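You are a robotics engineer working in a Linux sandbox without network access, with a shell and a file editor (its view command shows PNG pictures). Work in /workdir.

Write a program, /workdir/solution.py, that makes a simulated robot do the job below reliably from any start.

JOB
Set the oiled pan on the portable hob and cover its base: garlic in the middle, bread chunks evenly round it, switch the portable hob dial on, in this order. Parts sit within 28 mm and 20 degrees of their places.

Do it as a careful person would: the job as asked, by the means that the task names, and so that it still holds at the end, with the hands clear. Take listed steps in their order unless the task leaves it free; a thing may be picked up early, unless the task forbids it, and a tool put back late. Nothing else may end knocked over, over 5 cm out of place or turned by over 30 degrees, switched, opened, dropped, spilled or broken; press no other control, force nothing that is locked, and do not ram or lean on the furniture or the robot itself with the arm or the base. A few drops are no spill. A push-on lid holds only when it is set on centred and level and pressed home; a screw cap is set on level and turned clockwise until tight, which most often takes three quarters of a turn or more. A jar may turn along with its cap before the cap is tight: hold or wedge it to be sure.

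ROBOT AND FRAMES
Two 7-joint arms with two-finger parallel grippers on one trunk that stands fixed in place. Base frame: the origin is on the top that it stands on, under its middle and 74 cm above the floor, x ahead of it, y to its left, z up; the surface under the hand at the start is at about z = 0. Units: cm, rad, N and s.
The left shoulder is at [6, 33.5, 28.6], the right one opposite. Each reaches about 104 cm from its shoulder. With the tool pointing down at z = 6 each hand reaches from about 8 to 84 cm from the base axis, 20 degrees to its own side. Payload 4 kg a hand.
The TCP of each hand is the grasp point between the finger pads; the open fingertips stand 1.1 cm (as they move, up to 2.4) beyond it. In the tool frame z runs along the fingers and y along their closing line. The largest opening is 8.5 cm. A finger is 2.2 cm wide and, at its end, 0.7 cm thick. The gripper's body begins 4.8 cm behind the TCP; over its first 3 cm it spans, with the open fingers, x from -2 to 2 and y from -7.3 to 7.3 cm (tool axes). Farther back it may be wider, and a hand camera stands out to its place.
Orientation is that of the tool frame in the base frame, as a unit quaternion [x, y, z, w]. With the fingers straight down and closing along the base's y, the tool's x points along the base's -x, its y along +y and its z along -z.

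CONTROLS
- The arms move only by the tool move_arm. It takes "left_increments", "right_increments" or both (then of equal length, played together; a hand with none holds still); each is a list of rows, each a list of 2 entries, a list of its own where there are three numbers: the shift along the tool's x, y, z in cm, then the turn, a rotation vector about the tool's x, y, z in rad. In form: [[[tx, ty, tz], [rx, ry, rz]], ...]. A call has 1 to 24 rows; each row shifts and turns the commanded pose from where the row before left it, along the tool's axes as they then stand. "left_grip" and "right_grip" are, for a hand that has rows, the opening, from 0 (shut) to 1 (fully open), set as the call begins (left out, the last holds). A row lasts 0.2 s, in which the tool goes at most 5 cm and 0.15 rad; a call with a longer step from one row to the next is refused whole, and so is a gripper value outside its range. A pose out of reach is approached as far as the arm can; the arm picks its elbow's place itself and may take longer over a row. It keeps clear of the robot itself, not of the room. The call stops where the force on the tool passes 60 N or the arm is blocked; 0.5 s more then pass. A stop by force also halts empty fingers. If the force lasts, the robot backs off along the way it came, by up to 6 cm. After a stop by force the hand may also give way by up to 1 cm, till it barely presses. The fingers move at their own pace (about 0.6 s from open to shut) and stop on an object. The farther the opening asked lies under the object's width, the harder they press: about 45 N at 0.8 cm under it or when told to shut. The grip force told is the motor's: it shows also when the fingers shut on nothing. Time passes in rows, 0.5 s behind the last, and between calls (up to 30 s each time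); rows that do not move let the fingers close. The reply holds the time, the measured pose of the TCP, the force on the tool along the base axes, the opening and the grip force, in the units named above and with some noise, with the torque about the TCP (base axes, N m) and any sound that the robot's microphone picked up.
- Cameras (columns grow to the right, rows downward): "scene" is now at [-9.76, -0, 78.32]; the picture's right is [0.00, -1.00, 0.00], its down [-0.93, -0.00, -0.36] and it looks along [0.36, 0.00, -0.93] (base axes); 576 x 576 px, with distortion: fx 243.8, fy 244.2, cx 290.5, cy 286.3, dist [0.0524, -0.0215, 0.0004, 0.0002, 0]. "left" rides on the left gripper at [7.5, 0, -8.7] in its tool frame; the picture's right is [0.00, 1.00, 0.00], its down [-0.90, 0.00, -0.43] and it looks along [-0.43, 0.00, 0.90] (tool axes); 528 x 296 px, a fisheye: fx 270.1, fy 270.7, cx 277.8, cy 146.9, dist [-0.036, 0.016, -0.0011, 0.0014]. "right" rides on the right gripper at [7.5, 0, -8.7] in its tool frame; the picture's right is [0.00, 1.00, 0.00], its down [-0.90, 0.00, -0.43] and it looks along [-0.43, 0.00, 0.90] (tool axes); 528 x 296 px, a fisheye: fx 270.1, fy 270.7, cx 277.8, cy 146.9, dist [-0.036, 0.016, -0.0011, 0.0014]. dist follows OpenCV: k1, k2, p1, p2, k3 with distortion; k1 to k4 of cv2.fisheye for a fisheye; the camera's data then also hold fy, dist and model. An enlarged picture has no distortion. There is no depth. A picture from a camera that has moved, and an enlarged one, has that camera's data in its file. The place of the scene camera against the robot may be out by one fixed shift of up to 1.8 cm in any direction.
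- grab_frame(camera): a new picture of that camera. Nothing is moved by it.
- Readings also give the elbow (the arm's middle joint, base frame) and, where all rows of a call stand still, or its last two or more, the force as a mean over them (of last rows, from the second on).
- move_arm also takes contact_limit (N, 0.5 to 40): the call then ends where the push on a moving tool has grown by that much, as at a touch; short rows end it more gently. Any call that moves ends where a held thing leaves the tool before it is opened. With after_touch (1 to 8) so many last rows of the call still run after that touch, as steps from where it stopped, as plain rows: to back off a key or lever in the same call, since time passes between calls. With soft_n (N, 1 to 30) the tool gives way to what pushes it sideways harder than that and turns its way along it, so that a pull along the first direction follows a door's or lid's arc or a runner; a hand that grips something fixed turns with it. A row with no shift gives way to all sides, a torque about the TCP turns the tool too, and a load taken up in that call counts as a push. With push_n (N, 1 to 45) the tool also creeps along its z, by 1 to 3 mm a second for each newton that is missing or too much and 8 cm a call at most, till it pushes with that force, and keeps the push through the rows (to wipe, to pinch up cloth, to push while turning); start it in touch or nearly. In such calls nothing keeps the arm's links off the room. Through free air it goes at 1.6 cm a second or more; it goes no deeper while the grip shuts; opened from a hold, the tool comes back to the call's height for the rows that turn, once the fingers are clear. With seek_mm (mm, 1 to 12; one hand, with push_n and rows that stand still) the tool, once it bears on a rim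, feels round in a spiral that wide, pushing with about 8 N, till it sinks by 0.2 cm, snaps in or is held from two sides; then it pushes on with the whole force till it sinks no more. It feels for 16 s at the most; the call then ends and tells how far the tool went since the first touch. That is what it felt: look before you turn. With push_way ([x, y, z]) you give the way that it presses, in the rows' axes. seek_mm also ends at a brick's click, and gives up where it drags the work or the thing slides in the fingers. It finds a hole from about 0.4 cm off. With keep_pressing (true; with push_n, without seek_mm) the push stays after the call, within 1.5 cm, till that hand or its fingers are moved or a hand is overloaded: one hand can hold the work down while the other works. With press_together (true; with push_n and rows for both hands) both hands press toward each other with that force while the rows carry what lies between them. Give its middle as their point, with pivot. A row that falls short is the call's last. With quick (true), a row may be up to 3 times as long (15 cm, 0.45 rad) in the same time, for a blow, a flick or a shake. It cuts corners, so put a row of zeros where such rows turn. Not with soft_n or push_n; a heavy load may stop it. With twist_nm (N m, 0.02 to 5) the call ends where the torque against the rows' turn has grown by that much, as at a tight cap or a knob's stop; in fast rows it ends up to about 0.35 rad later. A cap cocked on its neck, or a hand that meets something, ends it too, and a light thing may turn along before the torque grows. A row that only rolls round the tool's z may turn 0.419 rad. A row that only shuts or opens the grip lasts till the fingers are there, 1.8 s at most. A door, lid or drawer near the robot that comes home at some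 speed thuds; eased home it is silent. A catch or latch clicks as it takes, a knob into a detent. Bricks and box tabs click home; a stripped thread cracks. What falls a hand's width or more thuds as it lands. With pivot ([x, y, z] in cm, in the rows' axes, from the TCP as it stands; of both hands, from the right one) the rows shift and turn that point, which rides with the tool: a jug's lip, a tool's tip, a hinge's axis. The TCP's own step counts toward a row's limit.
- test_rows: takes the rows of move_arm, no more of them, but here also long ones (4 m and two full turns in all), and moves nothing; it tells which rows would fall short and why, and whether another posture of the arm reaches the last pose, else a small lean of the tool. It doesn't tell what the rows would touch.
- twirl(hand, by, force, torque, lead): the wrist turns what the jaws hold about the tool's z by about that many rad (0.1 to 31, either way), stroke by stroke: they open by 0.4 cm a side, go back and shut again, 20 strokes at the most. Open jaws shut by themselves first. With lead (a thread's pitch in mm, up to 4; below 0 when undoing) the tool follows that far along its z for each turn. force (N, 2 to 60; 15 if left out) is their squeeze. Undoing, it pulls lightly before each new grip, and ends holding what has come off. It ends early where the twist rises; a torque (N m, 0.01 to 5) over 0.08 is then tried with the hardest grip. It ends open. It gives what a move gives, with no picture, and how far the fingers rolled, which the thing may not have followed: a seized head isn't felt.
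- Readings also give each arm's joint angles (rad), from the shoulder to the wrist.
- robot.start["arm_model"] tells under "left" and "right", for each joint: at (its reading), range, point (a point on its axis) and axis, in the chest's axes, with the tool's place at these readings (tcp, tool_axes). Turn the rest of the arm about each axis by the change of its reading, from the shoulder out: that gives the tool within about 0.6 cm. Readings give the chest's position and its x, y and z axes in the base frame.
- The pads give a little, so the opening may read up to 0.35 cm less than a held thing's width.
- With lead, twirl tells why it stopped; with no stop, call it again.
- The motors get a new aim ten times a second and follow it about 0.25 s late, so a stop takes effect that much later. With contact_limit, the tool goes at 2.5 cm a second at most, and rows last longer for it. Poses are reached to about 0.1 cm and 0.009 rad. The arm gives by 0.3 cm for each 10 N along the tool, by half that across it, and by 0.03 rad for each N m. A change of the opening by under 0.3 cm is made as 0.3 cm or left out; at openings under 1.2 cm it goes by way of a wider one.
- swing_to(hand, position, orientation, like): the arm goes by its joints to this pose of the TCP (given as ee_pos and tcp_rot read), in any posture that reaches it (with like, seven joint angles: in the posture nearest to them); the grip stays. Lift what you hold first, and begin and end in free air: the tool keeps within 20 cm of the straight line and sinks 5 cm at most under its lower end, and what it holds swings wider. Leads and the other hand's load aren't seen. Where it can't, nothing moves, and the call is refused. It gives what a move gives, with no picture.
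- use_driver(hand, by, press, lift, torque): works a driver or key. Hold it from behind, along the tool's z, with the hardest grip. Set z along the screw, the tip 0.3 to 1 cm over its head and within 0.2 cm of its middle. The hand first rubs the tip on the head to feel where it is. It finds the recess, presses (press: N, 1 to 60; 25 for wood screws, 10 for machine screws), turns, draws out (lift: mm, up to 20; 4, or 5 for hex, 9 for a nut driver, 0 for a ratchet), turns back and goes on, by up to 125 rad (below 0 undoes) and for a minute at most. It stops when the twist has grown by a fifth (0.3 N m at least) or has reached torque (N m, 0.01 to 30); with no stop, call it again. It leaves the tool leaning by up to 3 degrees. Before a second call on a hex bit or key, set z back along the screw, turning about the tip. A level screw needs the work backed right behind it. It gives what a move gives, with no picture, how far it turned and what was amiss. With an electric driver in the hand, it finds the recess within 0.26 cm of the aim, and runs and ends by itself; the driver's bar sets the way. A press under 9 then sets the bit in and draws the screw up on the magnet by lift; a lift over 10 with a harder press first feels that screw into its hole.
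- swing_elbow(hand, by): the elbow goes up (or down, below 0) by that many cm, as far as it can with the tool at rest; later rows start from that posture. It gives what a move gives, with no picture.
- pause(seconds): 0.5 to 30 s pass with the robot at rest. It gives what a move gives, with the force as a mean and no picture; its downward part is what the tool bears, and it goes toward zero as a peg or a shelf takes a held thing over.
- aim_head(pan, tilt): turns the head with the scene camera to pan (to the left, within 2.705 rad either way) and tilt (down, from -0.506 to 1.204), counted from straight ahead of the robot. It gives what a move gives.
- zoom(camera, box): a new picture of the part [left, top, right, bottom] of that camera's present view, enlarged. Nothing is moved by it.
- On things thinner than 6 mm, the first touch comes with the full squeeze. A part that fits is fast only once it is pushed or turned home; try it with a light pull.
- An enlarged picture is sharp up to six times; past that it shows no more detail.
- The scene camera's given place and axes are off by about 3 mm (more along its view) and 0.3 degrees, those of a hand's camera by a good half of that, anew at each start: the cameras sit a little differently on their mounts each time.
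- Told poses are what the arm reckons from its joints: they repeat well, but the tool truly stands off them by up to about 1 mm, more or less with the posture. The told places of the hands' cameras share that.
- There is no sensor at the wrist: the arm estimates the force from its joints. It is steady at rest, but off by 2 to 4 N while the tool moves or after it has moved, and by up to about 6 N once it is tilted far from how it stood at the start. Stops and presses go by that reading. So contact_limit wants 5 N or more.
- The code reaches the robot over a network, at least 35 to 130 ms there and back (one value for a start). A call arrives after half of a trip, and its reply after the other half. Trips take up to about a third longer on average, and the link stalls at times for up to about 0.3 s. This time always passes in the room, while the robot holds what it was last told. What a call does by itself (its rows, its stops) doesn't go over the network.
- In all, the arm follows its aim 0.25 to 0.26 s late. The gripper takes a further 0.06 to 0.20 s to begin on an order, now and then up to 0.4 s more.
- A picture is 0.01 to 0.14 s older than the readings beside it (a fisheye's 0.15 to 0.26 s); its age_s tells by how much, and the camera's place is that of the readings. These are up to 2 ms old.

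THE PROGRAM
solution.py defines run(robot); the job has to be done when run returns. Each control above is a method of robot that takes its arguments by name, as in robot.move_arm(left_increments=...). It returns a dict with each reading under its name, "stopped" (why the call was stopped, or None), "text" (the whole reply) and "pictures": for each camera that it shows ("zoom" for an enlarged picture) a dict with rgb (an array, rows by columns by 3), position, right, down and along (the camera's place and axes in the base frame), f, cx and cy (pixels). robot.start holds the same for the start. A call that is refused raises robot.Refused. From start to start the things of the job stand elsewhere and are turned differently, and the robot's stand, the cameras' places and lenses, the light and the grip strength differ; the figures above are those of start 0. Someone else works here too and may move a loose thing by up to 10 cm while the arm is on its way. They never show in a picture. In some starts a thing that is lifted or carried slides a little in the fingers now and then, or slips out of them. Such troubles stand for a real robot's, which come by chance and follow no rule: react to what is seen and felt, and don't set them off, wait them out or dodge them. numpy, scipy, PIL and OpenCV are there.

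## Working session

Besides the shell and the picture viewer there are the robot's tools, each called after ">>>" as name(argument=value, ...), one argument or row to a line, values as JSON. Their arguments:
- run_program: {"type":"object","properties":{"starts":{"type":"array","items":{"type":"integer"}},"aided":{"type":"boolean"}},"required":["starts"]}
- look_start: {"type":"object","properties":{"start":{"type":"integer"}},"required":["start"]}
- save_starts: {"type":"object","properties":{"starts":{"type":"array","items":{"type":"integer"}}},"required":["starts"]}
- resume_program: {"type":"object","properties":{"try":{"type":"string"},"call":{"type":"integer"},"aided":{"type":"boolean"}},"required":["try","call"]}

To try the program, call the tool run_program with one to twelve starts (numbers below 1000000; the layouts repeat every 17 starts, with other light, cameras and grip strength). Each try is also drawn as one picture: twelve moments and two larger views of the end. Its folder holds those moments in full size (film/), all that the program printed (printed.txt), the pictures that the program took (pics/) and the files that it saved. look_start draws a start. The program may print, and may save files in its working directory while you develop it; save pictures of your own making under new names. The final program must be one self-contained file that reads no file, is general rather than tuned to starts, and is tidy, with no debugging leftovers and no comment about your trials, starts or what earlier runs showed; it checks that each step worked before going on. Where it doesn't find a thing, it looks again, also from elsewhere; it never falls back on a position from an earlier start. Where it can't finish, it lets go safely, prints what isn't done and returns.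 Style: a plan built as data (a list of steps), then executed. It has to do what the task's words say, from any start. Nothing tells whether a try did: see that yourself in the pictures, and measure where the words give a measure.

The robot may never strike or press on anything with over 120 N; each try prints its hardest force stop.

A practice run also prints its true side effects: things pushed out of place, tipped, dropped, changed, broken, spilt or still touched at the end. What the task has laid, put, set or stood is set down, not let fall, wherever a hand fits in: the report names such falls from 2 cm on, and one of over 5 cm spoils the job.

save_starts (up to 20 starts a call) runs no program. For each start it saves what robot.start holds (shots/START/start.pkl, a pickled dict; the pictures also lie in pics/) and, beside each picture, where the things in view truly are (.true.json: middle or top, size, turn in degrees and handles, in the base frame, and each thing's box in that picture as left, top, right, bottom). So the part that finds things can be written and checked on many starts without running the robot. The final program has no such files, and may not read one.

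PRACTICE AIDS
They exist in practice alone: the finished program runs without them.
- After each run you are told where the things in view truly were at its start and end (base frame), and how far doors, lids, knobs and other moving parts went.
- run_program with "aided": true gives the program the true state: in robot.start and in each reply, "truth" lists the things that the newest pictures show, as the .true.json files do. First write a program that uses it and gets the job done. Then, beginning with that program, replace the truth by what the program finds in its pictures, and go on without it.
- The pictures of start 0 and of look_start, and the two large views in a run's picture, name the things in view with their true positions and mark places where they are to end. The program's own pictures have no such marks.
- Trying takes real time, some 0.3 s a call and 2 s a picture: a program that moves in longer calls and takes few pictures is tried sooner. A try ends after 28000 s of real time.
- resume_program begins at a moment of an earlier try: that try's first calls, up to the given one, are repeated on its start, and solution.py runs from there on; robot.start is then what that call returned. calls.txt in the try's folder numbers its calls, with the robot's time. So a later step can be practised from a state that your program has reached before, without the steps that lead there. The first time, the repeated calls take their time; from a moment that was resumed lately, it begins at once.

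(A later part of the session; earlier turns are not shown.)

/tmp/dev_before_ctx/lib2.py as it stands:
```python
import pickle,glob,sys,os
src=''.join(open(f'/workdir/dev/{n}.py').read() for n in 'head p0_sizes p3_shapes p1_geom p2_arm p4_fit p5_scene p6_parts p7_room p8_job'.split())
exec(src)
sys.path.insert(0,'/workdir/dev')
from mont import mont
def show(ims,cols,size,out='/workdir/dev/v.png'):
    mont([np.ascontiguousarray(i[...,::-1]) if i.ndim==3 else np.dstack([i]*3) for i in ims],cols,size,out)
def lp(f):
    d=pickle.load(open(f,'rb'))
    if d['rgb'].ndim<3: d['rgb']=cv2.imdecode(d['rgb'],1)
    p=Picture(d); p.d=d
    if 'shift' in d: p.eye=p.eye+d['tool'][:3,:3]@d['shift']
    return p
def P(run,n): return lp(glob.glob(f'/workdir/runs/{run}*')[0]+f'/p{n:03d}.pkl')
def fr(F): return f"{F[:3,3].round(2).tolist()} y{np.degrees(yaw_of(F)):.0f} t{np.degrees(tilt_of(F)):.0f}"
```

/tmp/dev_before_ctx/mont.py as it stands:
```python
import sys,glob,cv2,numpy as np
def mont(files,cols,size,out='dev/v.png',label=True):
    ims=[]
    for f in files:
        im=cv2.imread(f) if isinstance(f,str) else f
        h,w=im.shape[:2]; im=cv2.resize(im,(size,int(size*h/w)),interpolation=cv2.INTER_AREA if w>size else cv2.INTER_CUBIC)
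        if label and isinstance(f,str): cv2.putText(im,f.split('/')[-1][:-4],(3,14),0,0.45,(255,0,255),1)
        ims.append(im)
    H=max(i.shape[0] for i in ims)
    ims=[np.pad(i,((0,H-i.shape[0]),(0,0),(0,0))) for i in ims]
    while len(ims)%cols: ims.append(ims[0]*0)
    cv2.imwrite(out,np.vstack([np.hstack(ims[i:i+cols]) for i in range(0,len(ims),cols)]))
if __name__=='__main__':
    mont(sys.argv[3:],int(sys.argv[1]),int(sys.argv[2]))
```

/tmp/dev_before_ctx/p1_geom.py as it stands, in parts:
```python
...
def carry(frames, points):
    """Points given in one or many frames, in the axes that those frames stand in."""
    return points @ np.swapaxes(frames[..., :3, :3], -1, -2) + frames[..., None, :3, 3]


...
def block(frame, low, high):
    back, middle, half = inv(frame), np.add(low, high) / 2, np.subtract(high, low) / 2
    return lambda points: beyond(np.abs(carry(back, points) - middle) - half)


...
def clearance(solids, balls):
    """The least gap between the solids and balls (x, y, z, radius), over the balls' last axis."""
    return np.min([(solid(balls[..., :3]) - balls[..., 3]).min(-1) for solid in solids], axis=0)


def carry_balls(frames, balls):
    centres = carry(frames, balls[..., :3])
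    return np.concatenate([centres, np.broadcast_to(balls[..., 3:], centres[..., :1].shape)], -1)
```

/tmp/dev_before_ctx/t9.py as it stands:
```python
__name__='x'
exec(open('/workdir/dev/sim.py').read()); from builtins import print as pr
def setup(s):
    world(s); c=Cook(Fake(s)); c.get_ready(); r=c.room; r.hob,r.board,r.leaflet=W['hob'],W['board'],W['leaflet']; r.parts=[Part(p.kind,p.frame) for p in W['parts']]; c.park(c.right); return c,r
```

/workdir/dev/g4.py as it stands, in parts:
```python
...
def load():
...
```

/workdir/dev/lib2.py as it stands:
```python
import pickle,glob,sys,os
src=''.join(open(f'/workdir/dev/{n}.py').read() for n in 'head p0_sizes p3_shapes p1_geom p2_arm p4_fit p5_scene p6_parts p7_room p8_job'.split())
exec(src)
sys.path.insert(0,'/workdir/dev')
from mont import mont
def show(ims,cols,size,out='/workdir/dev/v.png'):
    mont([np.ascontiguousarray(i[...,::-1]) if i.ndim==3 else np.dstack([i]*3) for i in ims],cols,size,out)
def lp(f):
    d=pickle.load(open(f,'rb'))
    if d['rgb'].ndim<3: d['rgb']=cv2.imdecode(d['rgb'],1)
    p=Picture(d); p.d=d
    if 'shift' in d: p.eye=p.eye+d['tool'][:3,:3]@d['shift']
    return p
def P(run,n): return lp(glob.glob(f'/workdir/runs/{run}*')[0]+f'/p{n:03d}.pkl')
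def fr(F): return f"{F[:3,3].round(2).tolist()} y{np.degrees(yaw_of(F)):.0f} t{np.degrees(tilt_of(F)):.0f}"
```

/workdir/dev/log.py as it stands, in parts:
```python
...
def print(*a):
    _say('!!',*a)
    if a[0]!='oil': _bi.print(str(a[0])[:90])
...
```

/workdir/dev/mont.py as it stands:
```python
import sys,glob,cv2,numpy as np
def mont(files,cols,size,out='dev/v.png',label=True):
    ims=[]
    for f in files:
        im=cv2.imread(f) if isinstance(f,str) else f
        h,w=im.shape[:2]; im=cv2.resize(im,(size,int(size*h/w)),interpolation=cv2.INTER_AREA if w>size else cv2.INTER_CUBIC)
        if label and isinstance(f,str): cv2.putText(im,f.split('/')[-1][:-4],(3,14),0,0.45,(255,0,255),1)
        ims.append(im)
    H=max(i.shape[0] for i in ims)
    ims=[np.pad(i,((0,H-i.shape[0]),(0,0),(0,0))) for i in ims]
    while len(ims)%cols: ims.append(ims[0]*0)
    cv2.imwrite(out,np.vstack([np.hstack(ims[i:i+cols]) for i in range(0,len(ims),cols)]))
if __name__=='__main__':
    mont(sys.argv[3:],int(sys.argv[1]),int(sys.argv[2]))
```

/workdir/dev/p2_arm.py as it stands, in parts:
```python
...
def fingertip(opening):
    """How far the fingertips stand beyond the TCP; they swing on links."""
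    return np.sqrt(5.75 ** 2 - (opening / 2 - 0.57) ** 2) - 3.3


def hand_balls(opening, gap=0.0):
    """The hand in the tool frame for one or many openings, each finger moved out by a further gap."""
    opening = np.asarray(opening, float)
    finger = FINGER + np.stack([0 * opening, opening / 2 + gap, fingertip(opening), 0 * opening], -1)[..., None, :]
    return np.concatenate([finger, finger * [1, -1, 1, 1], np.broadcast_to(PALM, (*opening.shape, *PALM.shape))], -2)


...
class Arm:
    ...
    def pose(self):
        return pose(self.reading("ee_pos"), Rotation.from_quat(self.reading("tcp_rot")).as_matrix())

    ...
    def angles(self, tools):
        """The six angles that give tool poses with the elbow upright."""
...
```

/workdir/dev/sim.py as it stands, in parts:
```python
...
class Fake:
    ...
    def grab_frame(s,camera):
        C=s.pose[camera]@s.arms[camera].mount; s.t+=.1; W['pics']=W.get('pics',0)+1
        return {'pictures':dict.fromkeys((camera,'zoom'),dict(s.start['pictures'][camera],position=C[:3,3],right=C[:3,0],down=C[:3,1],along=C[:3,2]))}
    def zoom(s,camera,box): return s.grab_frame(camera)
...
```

View /workdir/dev/v.png

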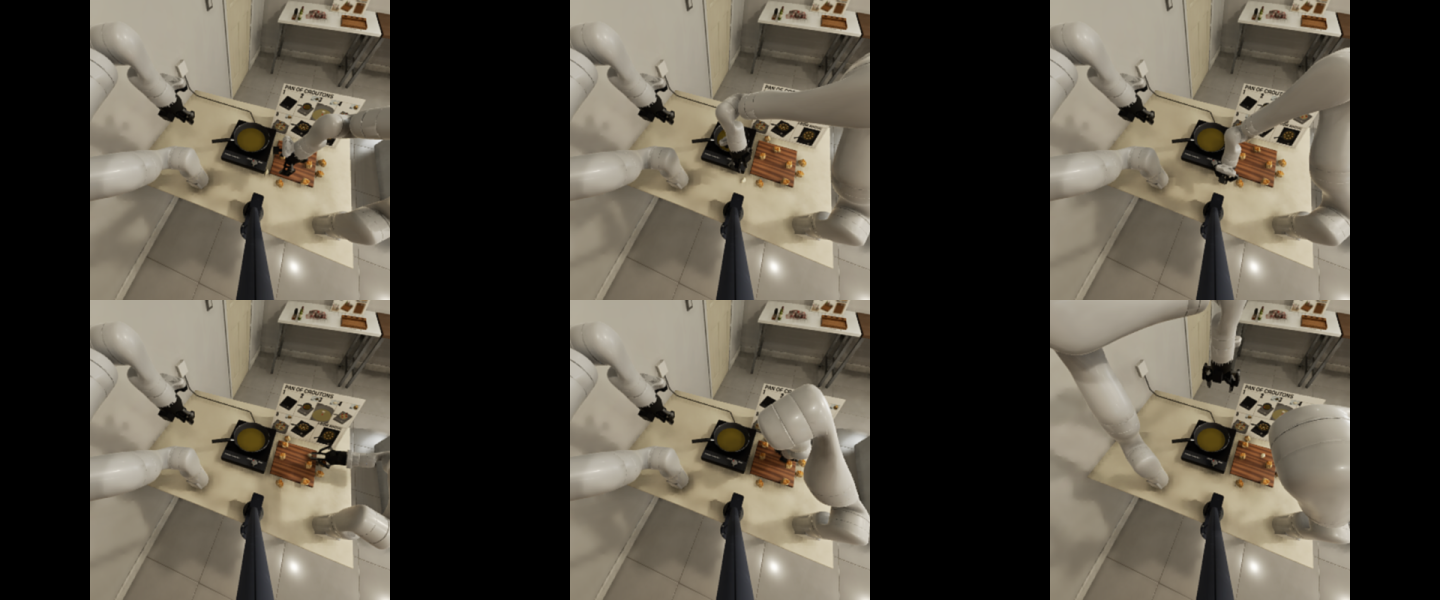

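```bash
cd /workdir && grep -n swing runs/038_start20/calls.txt | head -40; for r in runs/038_*; do echo $r $(grep -c swing_elbow $r/calls.txt) $(wc -l < $r/calls.txt); done; cat > /tmp/a.py <<'E'
exec(open('/workdir/dev/lib2.py').read())
import pickle
class R: start=pickle.load(open('/workdir/shots/3/start.pkl','rb'))
a=Arm(R,'right'); print(a.limits, a.sense, a.shoulder)
for n in list(range(22,31))+list(range(46,78)):
    p=P('038_start20',n); d=p.d
    print(n, round(d['t']), d['who'][-3], fr(d['tool']), a.angles(d['tool']).round(2))
E
OMP_NUM_THREADS=1 python /tmp/a.py
```

```text
2:2 12.4 s swing_to
4:4 21.7 s swing_to
6:6 26.2 s swing_elbow
9:9 29.2 s swing_elbow
12:12 34.5 s swing_elbow
16:16 44.1 s swing_elbow
25:25 58.1 s swing_elbow
65:65 163.9 s swing_elbow
72:72 205.2 s swing_elbow
123:123 301.0 s swing_elbow
133:133 313.0 s swing_elbow
144:144 348.4 s swing_elbow
155:155 369.0 s swing_elbow
163:163 382.8 s swing_elbow
219:219 487.9 s swing_elbow
235:235 545.5 s swing_elbow
248:248 567.5 s swing_elbow
263:263 596.0 s swing_elbow
272:272 612.6 s swing_elbow
282:282 634.7 s swing_elbow
284:284 638.5 s swing_elbow
300:300 669.8 s swing_elbow
302:302 674.9 s swing_elbow
317:317 705.3 s swing_elbow
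319:319 709.5 s swing_elbow
335:335 740.8 s swing_elbow
337:337 744.7 s swing_elbow
353:353 775.8 s swing_elbow
355:355 780.0 s swing_elbow
371:371 811.3 s swing_elbow
373:373 816.0 s swing_elbow
389:389 847.1 s swing_elbow
391:391 851.7 s swing_elbow
407:407 883.1 s swing_elbow
409:409 888.3 s swing_elbow
425:425 919.5 s swing_elbow
427:427 923.5 s swing_elbow
443:443 954.7 s swing_elbow
445:445 958.9 s swing_elbow
461:461 990.2 s swing_elbow
runs/038_start18 29 516
runs/038_start20 44 512
runs/038_start21 20 481
runs/038_start22 19 509
runs/038_start23 15 356
runs/038_start26 22 486
[3.05433 2.19911 2.53073 3.05433 2.04204 3.05433] 1.0 [  6.01 -33.01  28.57]
22 152 examine [26.68, -2.39, 15.81] y-20 t160 [0.72 0.44 1.89 0.36 1.01 0.84]
23 164 examine [20.07, -3.68, 15.82] y-140 t160 [ 1.31  0.11  2.4  -0.56  0.38 -2.03]
24 169 examine [23.86, -6.37, 15.41] y100 t165 [ 0.78  0.18  2.29  0.4   0.56 -1.29]
25 205 glance [29.47, -1.92, 10.59] y-91 t164 [0.74 0.57 1.86 0.29 0.91 2.12]
26 219 examine [16.63, -0.41, 16.18] y-60 t177 [1.22 0.26 2.09 0.05 0.76 2.24]
27 225 examine [17.07, -1.78, 16.36] y100 t177 [ 1.26  0.28  2.05 -0.03  0.86 -0.47]
28 231 examine [23.38, -6.25, 13.94] y-40 t143 [0.43 0.48 2.15 0.73 0.97 0.57]
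29 235 examine [18.84, 2.31, 15.81] y60 t160 [1.19 0.58 1.64 0.05 1.27 0.12]
30 252 glance [21.46, -1.7, 10.93] y14 t162 [0.86 0.48 2.04 0.41 0.8  0.32]
46 315 examine [17.44, 3.21, 15.9] y80 t160 [ 1.3   0.58  1.63 -0.04  1.28 -0.08]
47 321 examine [20.47, -1.88, 15.93] y-20 t160 [0.84 0.37 2.01 0.41 0.94 0.92]
48 324 examine [17.53, -4.45, 15.92] y-80 t160 [0.94 0.09 2.42 0.61 0.45 1.8 ]
49 348 glance [19.66, -0.37, 10.69] y174 t161 [ 0.95  0.54  1.94  0.32  0.9  -2.33]
50 383 examine [43.74, -18.02, 17.18] y-120 t166 [ 0.48  0.52  1.65 -0.14  1.18  2.64]
51 386 examine [34.93, -12.05, 12.32] y-60 t134 [ 1.15  0.71  1.88 -0.67  1.19  2.66]
52 391 examine [47.15, -12.13, 12.32] y-120 t134 [ 0.65  1.1   0.92 -0.29  1.87  2.78]
53 396 examine [44.71, -23.84, 17.68] y-20 t160 [0.11 0.57 1.58 0.16 1.31 0.4 ]
54 411 glance [45.11, -24.17, 11.88] y-13 t154 [0.06 0.72 1.57 0.23 1.27 0.19]
55 450 examine [43.78, -17.88, 17.75] y-120 t166 [ 0.48  0.52  1.64 -0.14  1.2   2.64]
56 453 examine [35.01, -12.05, 12.72] y-60 t134 [ 1.15  0.7   1.88 -0.68  1.2   2.66]
57 457 examine [47.18, -12.03, 12.78] y-120 t134 [ 0.66  1.1   0.91 -0.29  1.88  2.77]
58 462 examine [44.7, -23.73, 18.17] y-20 t160 [0.12 0.56 1.58 0.16 1.32 0.4 ]
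59 470 measure_pan [43.58, 13.71, 38.69] y-0 t166 [ 1.    0.63  0.74 -0.21  1.64  0.97]
60 473 measure_pan [23.36, 13.59, 38.81] y-0 t166 [ 1.37  0.39  1.14 -0.24  1.56  1.37]
61 476 survey [28.44, 13.89, 33.46] y0 t166 [ 1.27  0.44  1.24 -0.24  1.4   1.3 ]
62 476 survey [28.44, 13.89, 33.46] y0 t166 [ 1.27  0.44  1.24 -0.24  1.4   1.3 ]
63 478 survey [38.3, 13.85, 33.73] y-0 t166 [ 1.09  0.54  1.07 -0.23  1.42  1.11]
64 478 survey [38.3, 13.85, 33.73] y-0 t166 [ 1.09  0.54  1.07 -0.23  1.42  1.11]
65 481 survey [21.76, -11.95, 33.93] y0 t174 [ 1.03 -0.15  1.9  -0.09  1.34  1.05]
66 481 survey [21.76, -11.95, 33.93] y0 t174 [ 1.03 -0.15  1.9  -0.09  1.34  1.05]
67 484 survey [21.66, -37.89, 33.98] y-0 t175 [-0.37 -0.43  2.07  0.04  1.42 -0.37]
68 484 survey [21.66, -37.89, 33.98] y-0 t175 [-0.37 -0.43  2.07  0.04  1.42 -0.37]
69 488 survey [36.68, -37.86, 33.61] y0 t166 [-0.21 -0.18  1.95  0.06  1.12 -0.23]
70 488 survey [36.68, -37.86, 33.61] y0 t166 [-0.21 -0.18  1.95  0.06  1.12 -0.23]
71 491 survey [36.66, -11.88, 33.59] y0 t166 [ 0.74  0.02  1.78 -0.18  1.17  0.8 ]
72 491 survey [36.66, -11.88, 33.59] y0 t166 [ 0.74  0.02  1.78 -0.18  1.17  0.8 ]
73 515 examine [34.75, -18.96, 16.99] y-0 t166 [ 0.58  0.1   2.31 -0.27  0.53  0.8 ]
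74 520 examine [38.04, -22.5, 17.42] y-120 t160 [0.05 0.14 2.29 0.56 0.58 1.7 ]
75 524 examine [41.89, -22.35, 17.47] y-60 t160 [0.04 0.43 1.85 0.35 1.07 0.89]
76 527 examine [43.83, -19.01, 17.46] y-0 t160 [0.28 0.6  1.53 0.1  1.35 0.25]
77 546 glance [35.92, -18.06, 11.86] y-16 t155 [ 0.81  0.3   2.42 -1.11  0.42  2.12]
```

```bash
cd /workdir && cat > solution.py <<'E'
def run(robot):
    s=robot.start
    def pr(s): print({k[6:]:v for k,v in s.items() if k.startswith('right_') and k[6:] in('ee_pos','tcp_rot','ft_force','moment','width','grasp_force','joint angles')},s['stopped'])
    pr(s)
    pr(robot.pause(seconds=.5))
    robot.grab_frame(camera='right')
    robot.zoom(camera='scene',box=[230,300,380,420])
E
```

```text
(no output)
```

>>> resume_program(
  try="038_start20",
  call=95,
)

```text
start 20: the program ran to its end; ended at 263 s after 3 calls; force stops 0; side effects: none; picture: runs/040_start20/film.png
truly, at the start (base frame, cm): oiled pan middle [34.5, 46.7, 3.3], turned -133.0 degrees; garlic clove middle [23.1, -1.2, 0.8], turned 176.0 degrees; bread chunk middle [39.8, -30.7, 1.5], turned -115.0 degrees; bread chunk middle [24.1, -22.1, 3.1], turned 164.0 degrees; bread chunk middle [35.3, -7.5, 3.1], turned -6.0 degrees; bread chunk middle [49.7, -8.0, 2.0], turned 6.0 degrees; bread chunk middle [34.9, -22.7, 3.1], turned -4.0 degrees; bread chunk middle [19.1, -9.7, 1.5], turned -107.0 degrees; bread chunk middle [42.8, -14.9, 3.1], turned 91.0 degrees; bread chunk middle [32.1, -29.5, 1.5], turned -66.0 degrees; portable hob dial middle [23.8, 6.9, 6.3], turned to 0.0 degrees (shut 0.0, open 90.0); leaflet middle [62.4, -16.6, 13.3], turned -90.0 degrees; bread board middle [35.0, -15.1, 0.8], turned -90.0 degrees
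truly, at the end (base frame, cm): oiled pan middle [35.3, 19.0, 8.5], turned -148.0 degrees; garlic clove middle [17.7, -0.7, 0.8], turned 162.0 degrees; bread chunk middle [39.8, -30.7, 1.5], turned -115.0 degrees; bread chunk middle [24.1, -22.1, 3.1], turned 164.0 degrees; bread chunk middle [35.3, -7.5, 3.1], turned -6.0 degrees; bread chunk middle [49.7, -8.0, 2.0], turned 6.0 degrees; bread chunk middle [34.9, -22.7, 3.1], turned -4.0 degrees; bread chunk middle [19.1, -9.7, 1.5], turned -107.0 degrees; bread chunk middle [42.8, -14.9, 3.1], turned 91.0 degrees; bread chunk middle [32.1, -29.5, 1.5], turned -66.0 degrees; portable hob dial middle [23.8, 6.9, 6.3], turned to 0.0 degrees (shut 0.0, open 90.0); bread board middle [35.0, -15.1, 0.8], turned -90.0 degrees
truly, parts that move: portable hob dial turns from 0 (shut) to 90 (open) degrees: 0 at the start, 0 to 0 on the way, 0 at the end
{'ee_pos': [19.05, -0.81, 3.27], 'tcp_rot': [0.981, 0.119, -0.143, -0.062], 'ft_force': [-0.8, -0.2, 2.1], 'moment': [0.16, -0.28, 0.03], 'width': 2.45, 'grasp_force': 0.1, 'joint angles': [0.876, 0.654, -0.063, 2.119, -0.513, 0.539, -0.222]} None
{'ee_pos': [19.05, -0.81, 3.27], 'tcp_rot': [0.981, 0.119, -0.143, -0.062], 'ft_force': [-1.0, 0.0, 2.0], 'moment': [0.14, -0.29, 0.04], 'width': 2.45, 'grasp_force': 0.1, 'joint angles': [0.876, 0.654, -0.063, 2.119, -0.513, 0.539, -0.222]} None
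```

```bash
cd /workdir && rm -f dev/v.png && ls runs/040_start20/pics; python - <<'E'
import cv2,sys,glob
sys.path.insert(0,'dev')
from mont import mont
fs=sorted(glob.glob('runs/040_start20/pics/*.png'))
fs=[f for f in fs if 'right' in f][-1:]+[f for f in fs if 'zoom' in f][-1:]
print(fs)
mont([cv2.imread(f) for f in fs],2,700,'dev/v.png')
E
```

```text
120_right.json
120_right.png
122_zoom.json
122_zoom.png
['runs/040_start20/pics/120_right.png', 'runs/040_start20/pics/122_zoom.png']
```

View /workdir/dev/v.png

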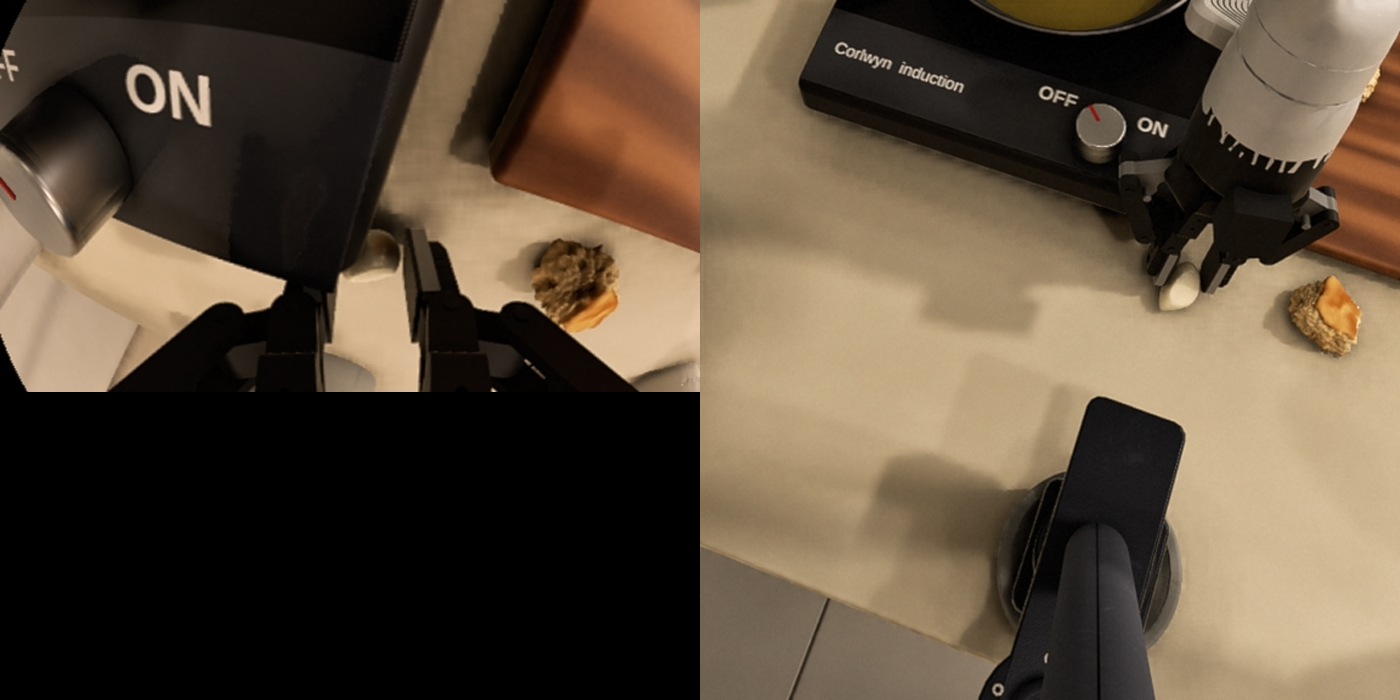

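```bash
cd /workdir && cat > /tmp/a.py <<'E'
exec(open('/workdir/dev/lib2.py').read())
T=pose([19.05,-0.81,3.27],Rotation.from_quat([0.981,0.119,-0.143,-0.062]).as_matrix())
hob=P('038_start20',30).d['hob']; print(fr(hob))
c=carry(hob,np.array([[HOB_CORNERS[0][0],HOB_CORNERS[0][1],0]])); print(c, carry(inv(T),c), fingertip(2.45))
for w,g in((2.45,0),(2.34,.7),(2.0,0)):
    print(w,g,clearance([block(hob,*HOB_CORNERS)],carry_balls(T,hand_balls(w,g))))
E
OMP_NUM_THREADS=1 python /tmp/a.py; python - <<'E'
import json,glob
for f in glob.glob('/workdir/shots/3/pics/*scene*.true.json')+glob.glob('/workdir/shots/3/*scene*.true.json'):
    print([t for t in json.load(open(f)) if 'hob' in t['name']])
E
```

```text
[38.74, 13.54, 5.2] y0 t0
[[20.79473932  0.09019606  5.2       ]] [[ 1.33742538 -0.79190626 -2.27234374]] 2.412571662570195
2.45 0 0.8668814901548672
2.34 0.7 1.0077061333818804
2.0 0 0.8246715313592112
  File "<stdin>", line 3, in <module>
TypeError: string indices must be integers, not 'str'
```

```bash
cd /workdir
cat dev/sim.py; cat dev/cover.py
```

```text
"""Offline planning test: ideal robot, perception from truth.  python dev/sim.py [-v] [-jSEED] starts"""
exec(open('/workdir/dev/lib2.py').read())
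import time,traceback
RUN={int(d.split('start')[1]):d for d in glob.glob('/workdir/runs/01[12]_start*')}
truth=lambda s:pickle.load(open(RUN[s]+'/truth.pkl','rb'))
TL={(it['s'],it['i']):it['O'] for it in pickle.load(open('/workdir/dev/state3.pkl','rb'))[2] if it['O'][2,2]<.99}
W={}; OUT=[]
_kinds={Clove:Clove(),Chunk:Chunk()}; _Cl,_Ch=Clove,Chunk
Clove=lambda:_kinds[_Cl]; Chunk=lambda:_kinds[_Ch]; Chunk.name=_Ch.name; Clove.name=_Cl.name
class Fake:
    class Refused(Exception): pass
    def __init__(s,n):
        s.start=pickle.load(open(f'/workdir/shots/{n}/start.pkl','rb')); s.state=dict(s.start); s.arms={a:Arm(s,a) for a in('left','right')}; s.t=0; s.n=0
        s.pose={a:s.arms[a].pose for a in s.arms}; s.ready=set()
    def out(s):
        for a,T in s.pose.items():
            A=s.arms[a]; s.state[a+'_ee_pos']=T[:3,3].tolist(); s.state[a+'_tcp_rot']=Rotation.from_matrix(T[:3,:3]).as_quat().tolist(); q=A.angles(T)
            s.state[a+'_elbow']=(pose(A.shoulder)@spin(2,q[0])@spin(1,q[1])@pose(A.upper*UP))[:3,3].tolist(); s.state[a+'_joint angles']=[0]*7
        s.state['stopped']=None; s.n+=1; return dict(s.state)
    def move_arm(s,**k):
        for a in s.arms:
            for sh,tu in k.get(a+'_increments',[]):
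                if length(np.array(sh))>5 or length(np.array(tu))>.15: raise s.Refused(f'row too long {sh} {tu}')
                s.pose[a]=s.pose[a]@pose(sh,Rotation.from_rotvec(tu).as_matrix()); s.t+=.2
                q=s.arms[a].angles(s.pose[a]); L=s.arms[a].limits
                if a in s.ready and (abs(q)>L).any(): OUT.append(f'LIMIT {a} {q.round(2)}')
            if a+'_grip' in k:
                w=k[a+'_grip']*8.5; s.state[a+'_width']=max(w,.35); s.state[a+'_grasp_force']=4 if w<W.get('w',0) else 0
        s.t+=.5; return s.out()
    def swing_to(s,hand,position,orientation,like): s.pose[hand]=pose(position,Rotation.from_quat(orientation).as_matrix()); s.ready.add(hand); return s.out()
    def grab_frame(s,camera):
        C=s.pose[camera]@s.arms[camera].mount; s.t+=.1; W['pics']=W.get('pics',0)+1
        return {'pictures':dict.fromkeys((camera,'zoom'),dict(s.start['pictures'][camera],position=C[:3,3],right=C[:3,0],down=C[:3,1],along=C[:3,2]))}
    def zoom(s,camera,box): return s.grab_frame(camera)
def noisy(F,p=.08,a=.03): return pose([*W['rng'].normal(0,p,2),0])@F@spin(2,W['rng'].normal(0,a))
table_tone=lambda v:np.zeros(3)+v[0].eye*0
find_hob=lambda v:W['hob']; find_board=lambda v,w:W['board']; find_leaflet=lambda v:W['leaflet']
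find_dial=lambda p,n:upright(n,W['dial'])
find_oil=lambda v,w,n,r:(raised(W['pan'],PAN_FLOOR),1)
find_pan=lambda v,w,n,r:noisy(W['pan'],.1,.02) if length(W['pan'][:2,3]-n[:2])<5 else None
def near(p): return min(W['parts'],key=lambda q:length((q.frame-p.frame)[:3,3]))
Cook.parts_in=lambda c,t,k,n:[(Part(k,noisy(p.frame)),1.3) for p in W['parts'] if p.kind is k]
def _ex(c,part):
    pics=[]
    for _ in range(4 if tilt_of(part.frame)>.1 else 2):
        c.travel(c.right,c.room.next_view(c.right,part,CLOSE_UP,pics)); pics.append(c.right.look())
    part.frame=noisy(near(part).frame)
Cook.examine=_ex
def _gl(c,p): p.frame=noisy(near(p).frame); return True
Cook.glance=_gl
Cook.holds=lambda c:True
_pick,_put,_low,_sw=Cook.pick,Cook.put,Cook.lower_pan,Cook.switch_on
def pick(c,m):
    W['w']=m.width; W['held']=near(m.part); sl=lambda T:f'{np.degrees(np.pi-tilt_of(T@m.grip)):.0f}'
    d=c.room.in_pan(m.goal[:3,3]); OUT.append((f'{m.cost:.1f}' if m.cost<3 else f'{m.cost:.1f}/w{m.width:.1f}/s{sl(m.part.frame)},{sl(m.goal)}') if d and m.lifted else f'{"ASIDE" if m.lifted else ("DRAG" if m.width>SHUT else "PUSH")+str((m.goal-m.part.frame)[:2,3].round())}({m.part.frame[:2,3].round().astype(int)} t{np.degrees(tilt_of(m.part.frame)):.0f}>{np.degrees(tilt_of(m.goal)):.0f} c{m.cost:.1f} w{m.width:.1f} s{sl(m.part.frame)},{sl(m.goal)})')
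    _pick(c,m)
def put(c,goal):
    p=W['held']; _put(c,goal); W['w']=0
    land(c,p,goal)
def settle(r,p,F,rng):
    S=[lambda q:q[...,2],block(r.hob,*HOB_CORNERS),column(r.dial,DIAL_RADIUS,r.dial[2]),block(r.board,(-12,-12,-1.6),(12,12,0)),pan_solid(W['pan'])]+[o.kind.solid(o.frame) for o in W['parts'] if o is not p and length((o.frame-F)[:2,3])<7]
    pts=np.pad(p.kind.skin[::3] if len(p.kind.corners)>50 else p.kind.skin[:400],[(0,0),(0,1)]); com=p.kind.corners.mean(0)*0+p.com if hasattr(p,'com') else np.zeros(3)
    for k in range(260):
        sc=.15 if k<180 else .04
        C=np.concatenate([F[None],jittered(F[None],rng.normal(size=(1,24,6))*sc*np.array([.7,.7,1,.5,.5,.2]))[0]])
        F=C[np.argmin(C[:,2,3]+4*np.maximum(-clearance(S,carry_balls(C,pts)),0)+.25*length((C-F)[:,:2,3]))]
    return F
def land(c,p,goal):
    if tilt_of(goal)>.5: p.frame=settle(c.room,p,goal,W['rng'])
    if tilt_of(goal)<=.5 or tilt_of(p.frame)<.3: p.frame=noisy(upright(goal[:3,3]*[1,1,0]+(c.room.levels_at(goal[:3,3])[0]+p.kind.stand)*UP,yaw_of(goal)),.12,.05)
_sh=Cook.shove
def shove(c,m):
    p=W['held']; _sh(c,m); W['w']=0; land(c,p,m.goal)
Cook.shove=shove
def low(c,g): OUT.append(f'pan side {np.degrees(np.arctan2(g[1,3],g[0,3])):.0f}'); _low(c,g); W['pan']=noisy(c.room.pan,.2,.02)
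Cook.pick,Cook.put,Cook.lower_pan=pick,put,low
_fo=Arm.follow
def fo(a,p,**k):
    _fo(a,p,**k)
    if 'twist_nm' in k: W['dial']=DIAL_ON
Arm.follow=fo
_ro=Arm.route
def ro(a,*x,**k):
    try: return _ro(a,*x,**k)
    except Trouble:
        W['fail']=(a,a.pose,x); OUT.append('ROUTE '+'>'.join(f.name for f in traceback.extract_stack()[-5:-2])); raise
Arm.route=ro
def print(*a): OUT.append('!'+str(a[0])[:70]) if a[0]!='oil' else 0
def world(s,seed=0):
    T={t['name']:t for t in truth(s)}; W.clear(); W['rng']=np.random.default_rng(seed*100+s); W['dial']=DIAL_OFF
    W['hob']=pose(np.array(T['portable hob dial']['centre'])*[1,1,0]+[15.2,6.7,5.2])
    P=T['oiled pan']; hd=np.radians(P['yaw']-90); W['pan']=upright((P['centre']-6.4*heading(hd))*[1,1,0],hd)
    B=T['bread board']; W['board']=upright(np.add(B['centre'],[0,0,.8]),np.radians(B['yaw'])); F=T['leaflet']; fy=np.radians(F['yaw']+90)
    W['leaflet']=upright((F['centre']-9.65*heading(fy))*[1,1,0],fy)@spin(1,LEAFLET_LEAN); K={k.name:k for k in _kinds.values()}
    W['parts']=[Part(K[t['name']],TL.get((s,i),upright(t['centre'],np.radians(t['yaw']))@spin(0,np.radians(t['tilt'])))) for i,t in enumerate(truth(s)) if t['name'] in K]
def go(s,seed=0):
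    world(s,seed); OUT.clear(); r=Fake(s); t=time.time()
    try: run(r)
    except Exception: OUT.append(traceback.format_exc()[-600:])
    o=[x for i,x in enumerate(OUT) if x not in OUT[max(i-2,0):i] or x[0].isdigit()]
    sys.stdout.write(f'{s}: cpu {time.time()-t:.0f} t {r.t:.0f} | '+' | '.join(o).replace('!Done: the pan is on the hob with its base covered, and the hob is on.','OK')+'\n'); sys.stdout.flush()
if __name__=='__main__':
    seed=next((int(a[2:]) for a in sys.argv if a[:2]=='-j'),0)
    for s in [int(a) for a in sys.argv[1:] if a[0]!='-']: go(s,seed)
__name__='x'
exec(open('/workdir/dev/t9.py').read())
def case(n):
    rng=np.random.default_rng(n); s=int(rng.integers(17)); c,r=setup(s); OUT.clear()
    r.note_pan(W['pan']); W['pan']=r.hob@spin(2,HANDLE_HEADING); r.note_pan(W['pan']); c.park(c.left); c.white={c.left:0,c.right:0}
    G=[p for p in W['parts'] if p.kind.name[0]=='g']; B=[p for p in W['parts'] if p.kind.name[0]=='b']; rng.shuffle(B); order=G+B
    k=0 if n%3==0 else int(rng.integers(1,9))
    for p,pl in zip(order[:k],PLACES): p.frame=c.goal_of(pl)
    p=order[k]; a=p.frame[:3,3]; at=a+rng.random()**1.3*(c.goal_of(PLACES[k])[:3,3]-a)+rng.normal(0,7,3)
    if len(sys.argv)>3: at=r.hob[:3,3]+[rng.uniform(-14,8),-14.7,0]
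    F=pose([*at[:2],16],Rotation.random(random_state=n).as_matrix())
    p.frame=settle(r,p,F,rng); 
    if tilt_of(p.frame)<.3: land(c,p,p.frame)
    r.parts=[Part(q.kind,q.frame) for q in W['parts']]; c.surveyed=True
    head=f"{n} s{s} k{k} hob{r.hob[:2,3].round().tolist()} {p.kind.name[0]} {p.frame[:3,3].round(1).tolist()} t{np.degrees(tilt_of(p.frame)):.0f}"
    ch=Room.choose; Room.choose=lambda r,arm,parts,goal,cr:min(parts,key=lambda q:length((q.frame-p.frame)[:3,3])); t=time.time(); ok='FAIL'
    for _ in range(2):
        try: c.lay(PLACES[k]); ok='ok'; break
        except Trouble as e: OUT.append('!'+str(e)[:50]); c.let_go()
    Room.choose=ch
    pr(ok,head,f'{time.time()-t:.0f}s |',' | '.join(OUT)[:330],flush=True)
for n in (range(int(sys.argv[1]),int(sys.argv[2])) if sys.argv[1]!="l" else eval(sys.argv[2])): case(n)
```

```bash
cd /workdir && grep -n -B4 -A6 "short" runs/038_start21/log.txt | cut -c1-200; echo; grep -n -B4 -A6 "short" runs/038_start22/log.txt | cut -c1-200
```

```text
46-[585] glance True [31.56, -18.16, 3.11] y-37 t0 q0.97 p78 TRUE [31.5, -18.2, 3.1] y-38.0 t0 
47-[598] pick cost 2.3 w3.67 gap 0.7 slant 0 3.99>4.03/0.1 3.44>3.48/0.9 goal [34.97, 12.45, 7.2] y135 t0 call 304 
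48-[609] holds True F1.4 [34.98, 12.42, 12.17] y135 t0 TRUE [35.2, 12.4, 12.1] y134.0 t0 
49-[612] STOP row 5 (right hand): the held thing left the tool
50:[612] !! lay a bread chunk in place 6: the right arm ended 1.8 cm and 0.00 rad short (stopped in row 5 (right hand): the held thing left the tool; the commanded pose is now the measured one)
51-[613] holds True F0.3 [35.03, 12.48, 9.15] y135 t0 TRUE [34.5, 12.9, 7.9] y132.0 t42 
52-[621] holds False F0.0 [31.57, -18.16, 8.16] y-37 t0 TRUE [26.2, -7.2, 3.1] y169.0 t0 
53-[621] holds False F0.0 [31.57, -18.16, 8.16] y-37 t0 TRUE [26.2, -7.2, 3.1] y169.0 t0 
54-[634] measure_pan [39.42, 8.88, 5.2] y118 t0 TRUE [36.2, 14.5, 8.5] y-151.0 t0 
55-[653] survey (6s) shift [-0.07 -0.03 -0.01] hob [38.94, 8.4, 5.2] y0 t0 board [37.35, -18.5, 1.6] y86 t0 leaflet [52.8, -25.25, 0.0] y0 t27 call 344
56-[653] !!     b[26.4, -7.4, 3.2]y166 | b[39.8, 14.3, 7.2]y91 | b[39.5, 3.9, 7.2]y-93 | b[44.4, 13.1, 7.2]y41 | b[34.2, 9.1, 7.2]y175 | b[35.9, 13.0, 7.3]y126 | b[38.2, -7.3, 3.2]y-145 | b[45.3, 8.5,

19-[262] examine [17.74, -11.82, 1.58] y4 t0 q0.92 p32 TRUE [17.7, -11.9, 1.5] y5.0 t0 
20-[269] glance True [17.7, -11.84, 1.58] y5 t0 q0.94 p33 TRUE [17.7, -11.9, 1.5] y5.0 t0 
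21-[282] pick cost 2.1 w3.67 gap 0.7 slant 15 3.99>4.03/0.1 3.44>3.47/1.3 goal [39.16, 18.74, 7.2] y90 t0 call 136 
22-[284] STOP row 5 (right hand): the held thing left the tool
23:[284] !! lay a bread chunk in place 2: the right arm ended 37.4 cm and 1.49 rad short (stopped in row 5 (right hand): the held thing left the tool; the commanded pose is now the measured one)
24-[284] holds False F0.0 [17.82, -11.75, 13.59] y5 t0 TRUE [22.1, -2.7, 1.6] y-73.0 t3 
25-[296] measure_pan [39.16, 13.27, 5.2] y120 t0 TRUE [35.7, 18.7, 8.5] y-150.0 t0 
26-[314] survey (4s) shift [-0.2  -0.25 -0.03] hob [38.84, 13.35, 5.2] y0 t0 board [36.85, -14.8, 1.6] y-1 t0 leaflet [52.8, -15.0, 0.0] y0 t27 call 165
27-[314] !!     g[39.2, 13.2, 6.6]y-90 | b[29.5, -21.4, 3.2]y65 | b[27.9, -31.7, 1.6]y83 | b[22.2, -2.7, 1.6]y-76 | b[48.4, -29.5, 1.6]y30 | b[37.1, -7.2, 3.1]y-13 | b[44.8, 13.1, 7.1]y-4 | b[36.5, -2
28-[329] examine [48.34, -29.49, 1.5] y25 t0 q0.99 p50 TRUE [48.3, -29.5, 1.5] y27.0 t0 
29-[335] glance True [48.34, -29.55, 1.5] y24 t0 q0.95 p51 TRUE [48.3, -29.5, 1.5] y27.0 t0 
--
32-[368] glance True [39.37, 18.68, 7.15] y90 t0 q0.94 p52 TRUE [39.4, 18.6, 7.2] y91.0 t0 
33-[381] examine [27.71, -31.71, 1.59] y77 t0 q0.94 p54 TRUE [27.7, -31.7, 1.5] y78.0 t0 
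34-[386] glance True [27.74, -31.69, 1.59] y76 t0 q0.93 p55 TRUE [27.7, -31.7, 1.5] y78.0 t0 
35-[398] STOP row 3 (right hand): the held thing left the tool
36:[398] !! lay a bread chunk in place 3: the right arm ended 3.6 cm and 0.00 rad short (stopped in row 3 (right hand): the held thing left the tool; the commanded pose is now the measured one)
37-[398] holds True F0.1 [27.75, -31.76, 3.03] y77 t0 TRUE [27.8, -31.8, 1.5] y81.0 t0 
38-[399] holds False F0.1 [27.7, -31.7, 6.71] y77 t0 TRUE [27.8, -31.8, 1.5] y81.0 t0 
39-[399] holds False F0.1 [27.7, -31.7, 6.71] y77 t0 TRUE [27.8, -31.8, 1.5] y81.0 t0 
40-[413] measure_pan [39.16, 13.27, 5.2] y120 t0 TRUE [35.7, 18.7, 8.5] y-150.0 t0 
41-[431] survey (2s) shift [-0.2  -0.25 -0.03] hob [38.84, 13.35, 5.2] y0 t0 board [36.85, -14.8, 1.6] y-1 t0 leaflet [52.8, -15.0, 0.0] y0 t27 call 243
42-[431] !!     g[39.2, 13.2, 6.6]y-90 | b[27.7, -31.7, 1.6]y77 | b[29.5, -21.4, 3.2]y65 | b[22.2, -2.7, 1.6]y-76 | b[39.4, 18.7, 7.2]y90 | b[44.8, 13.1, 7.1]y-4 | b[37.1, -7.2, 3.1]y-13 | b[36.5, -22
```

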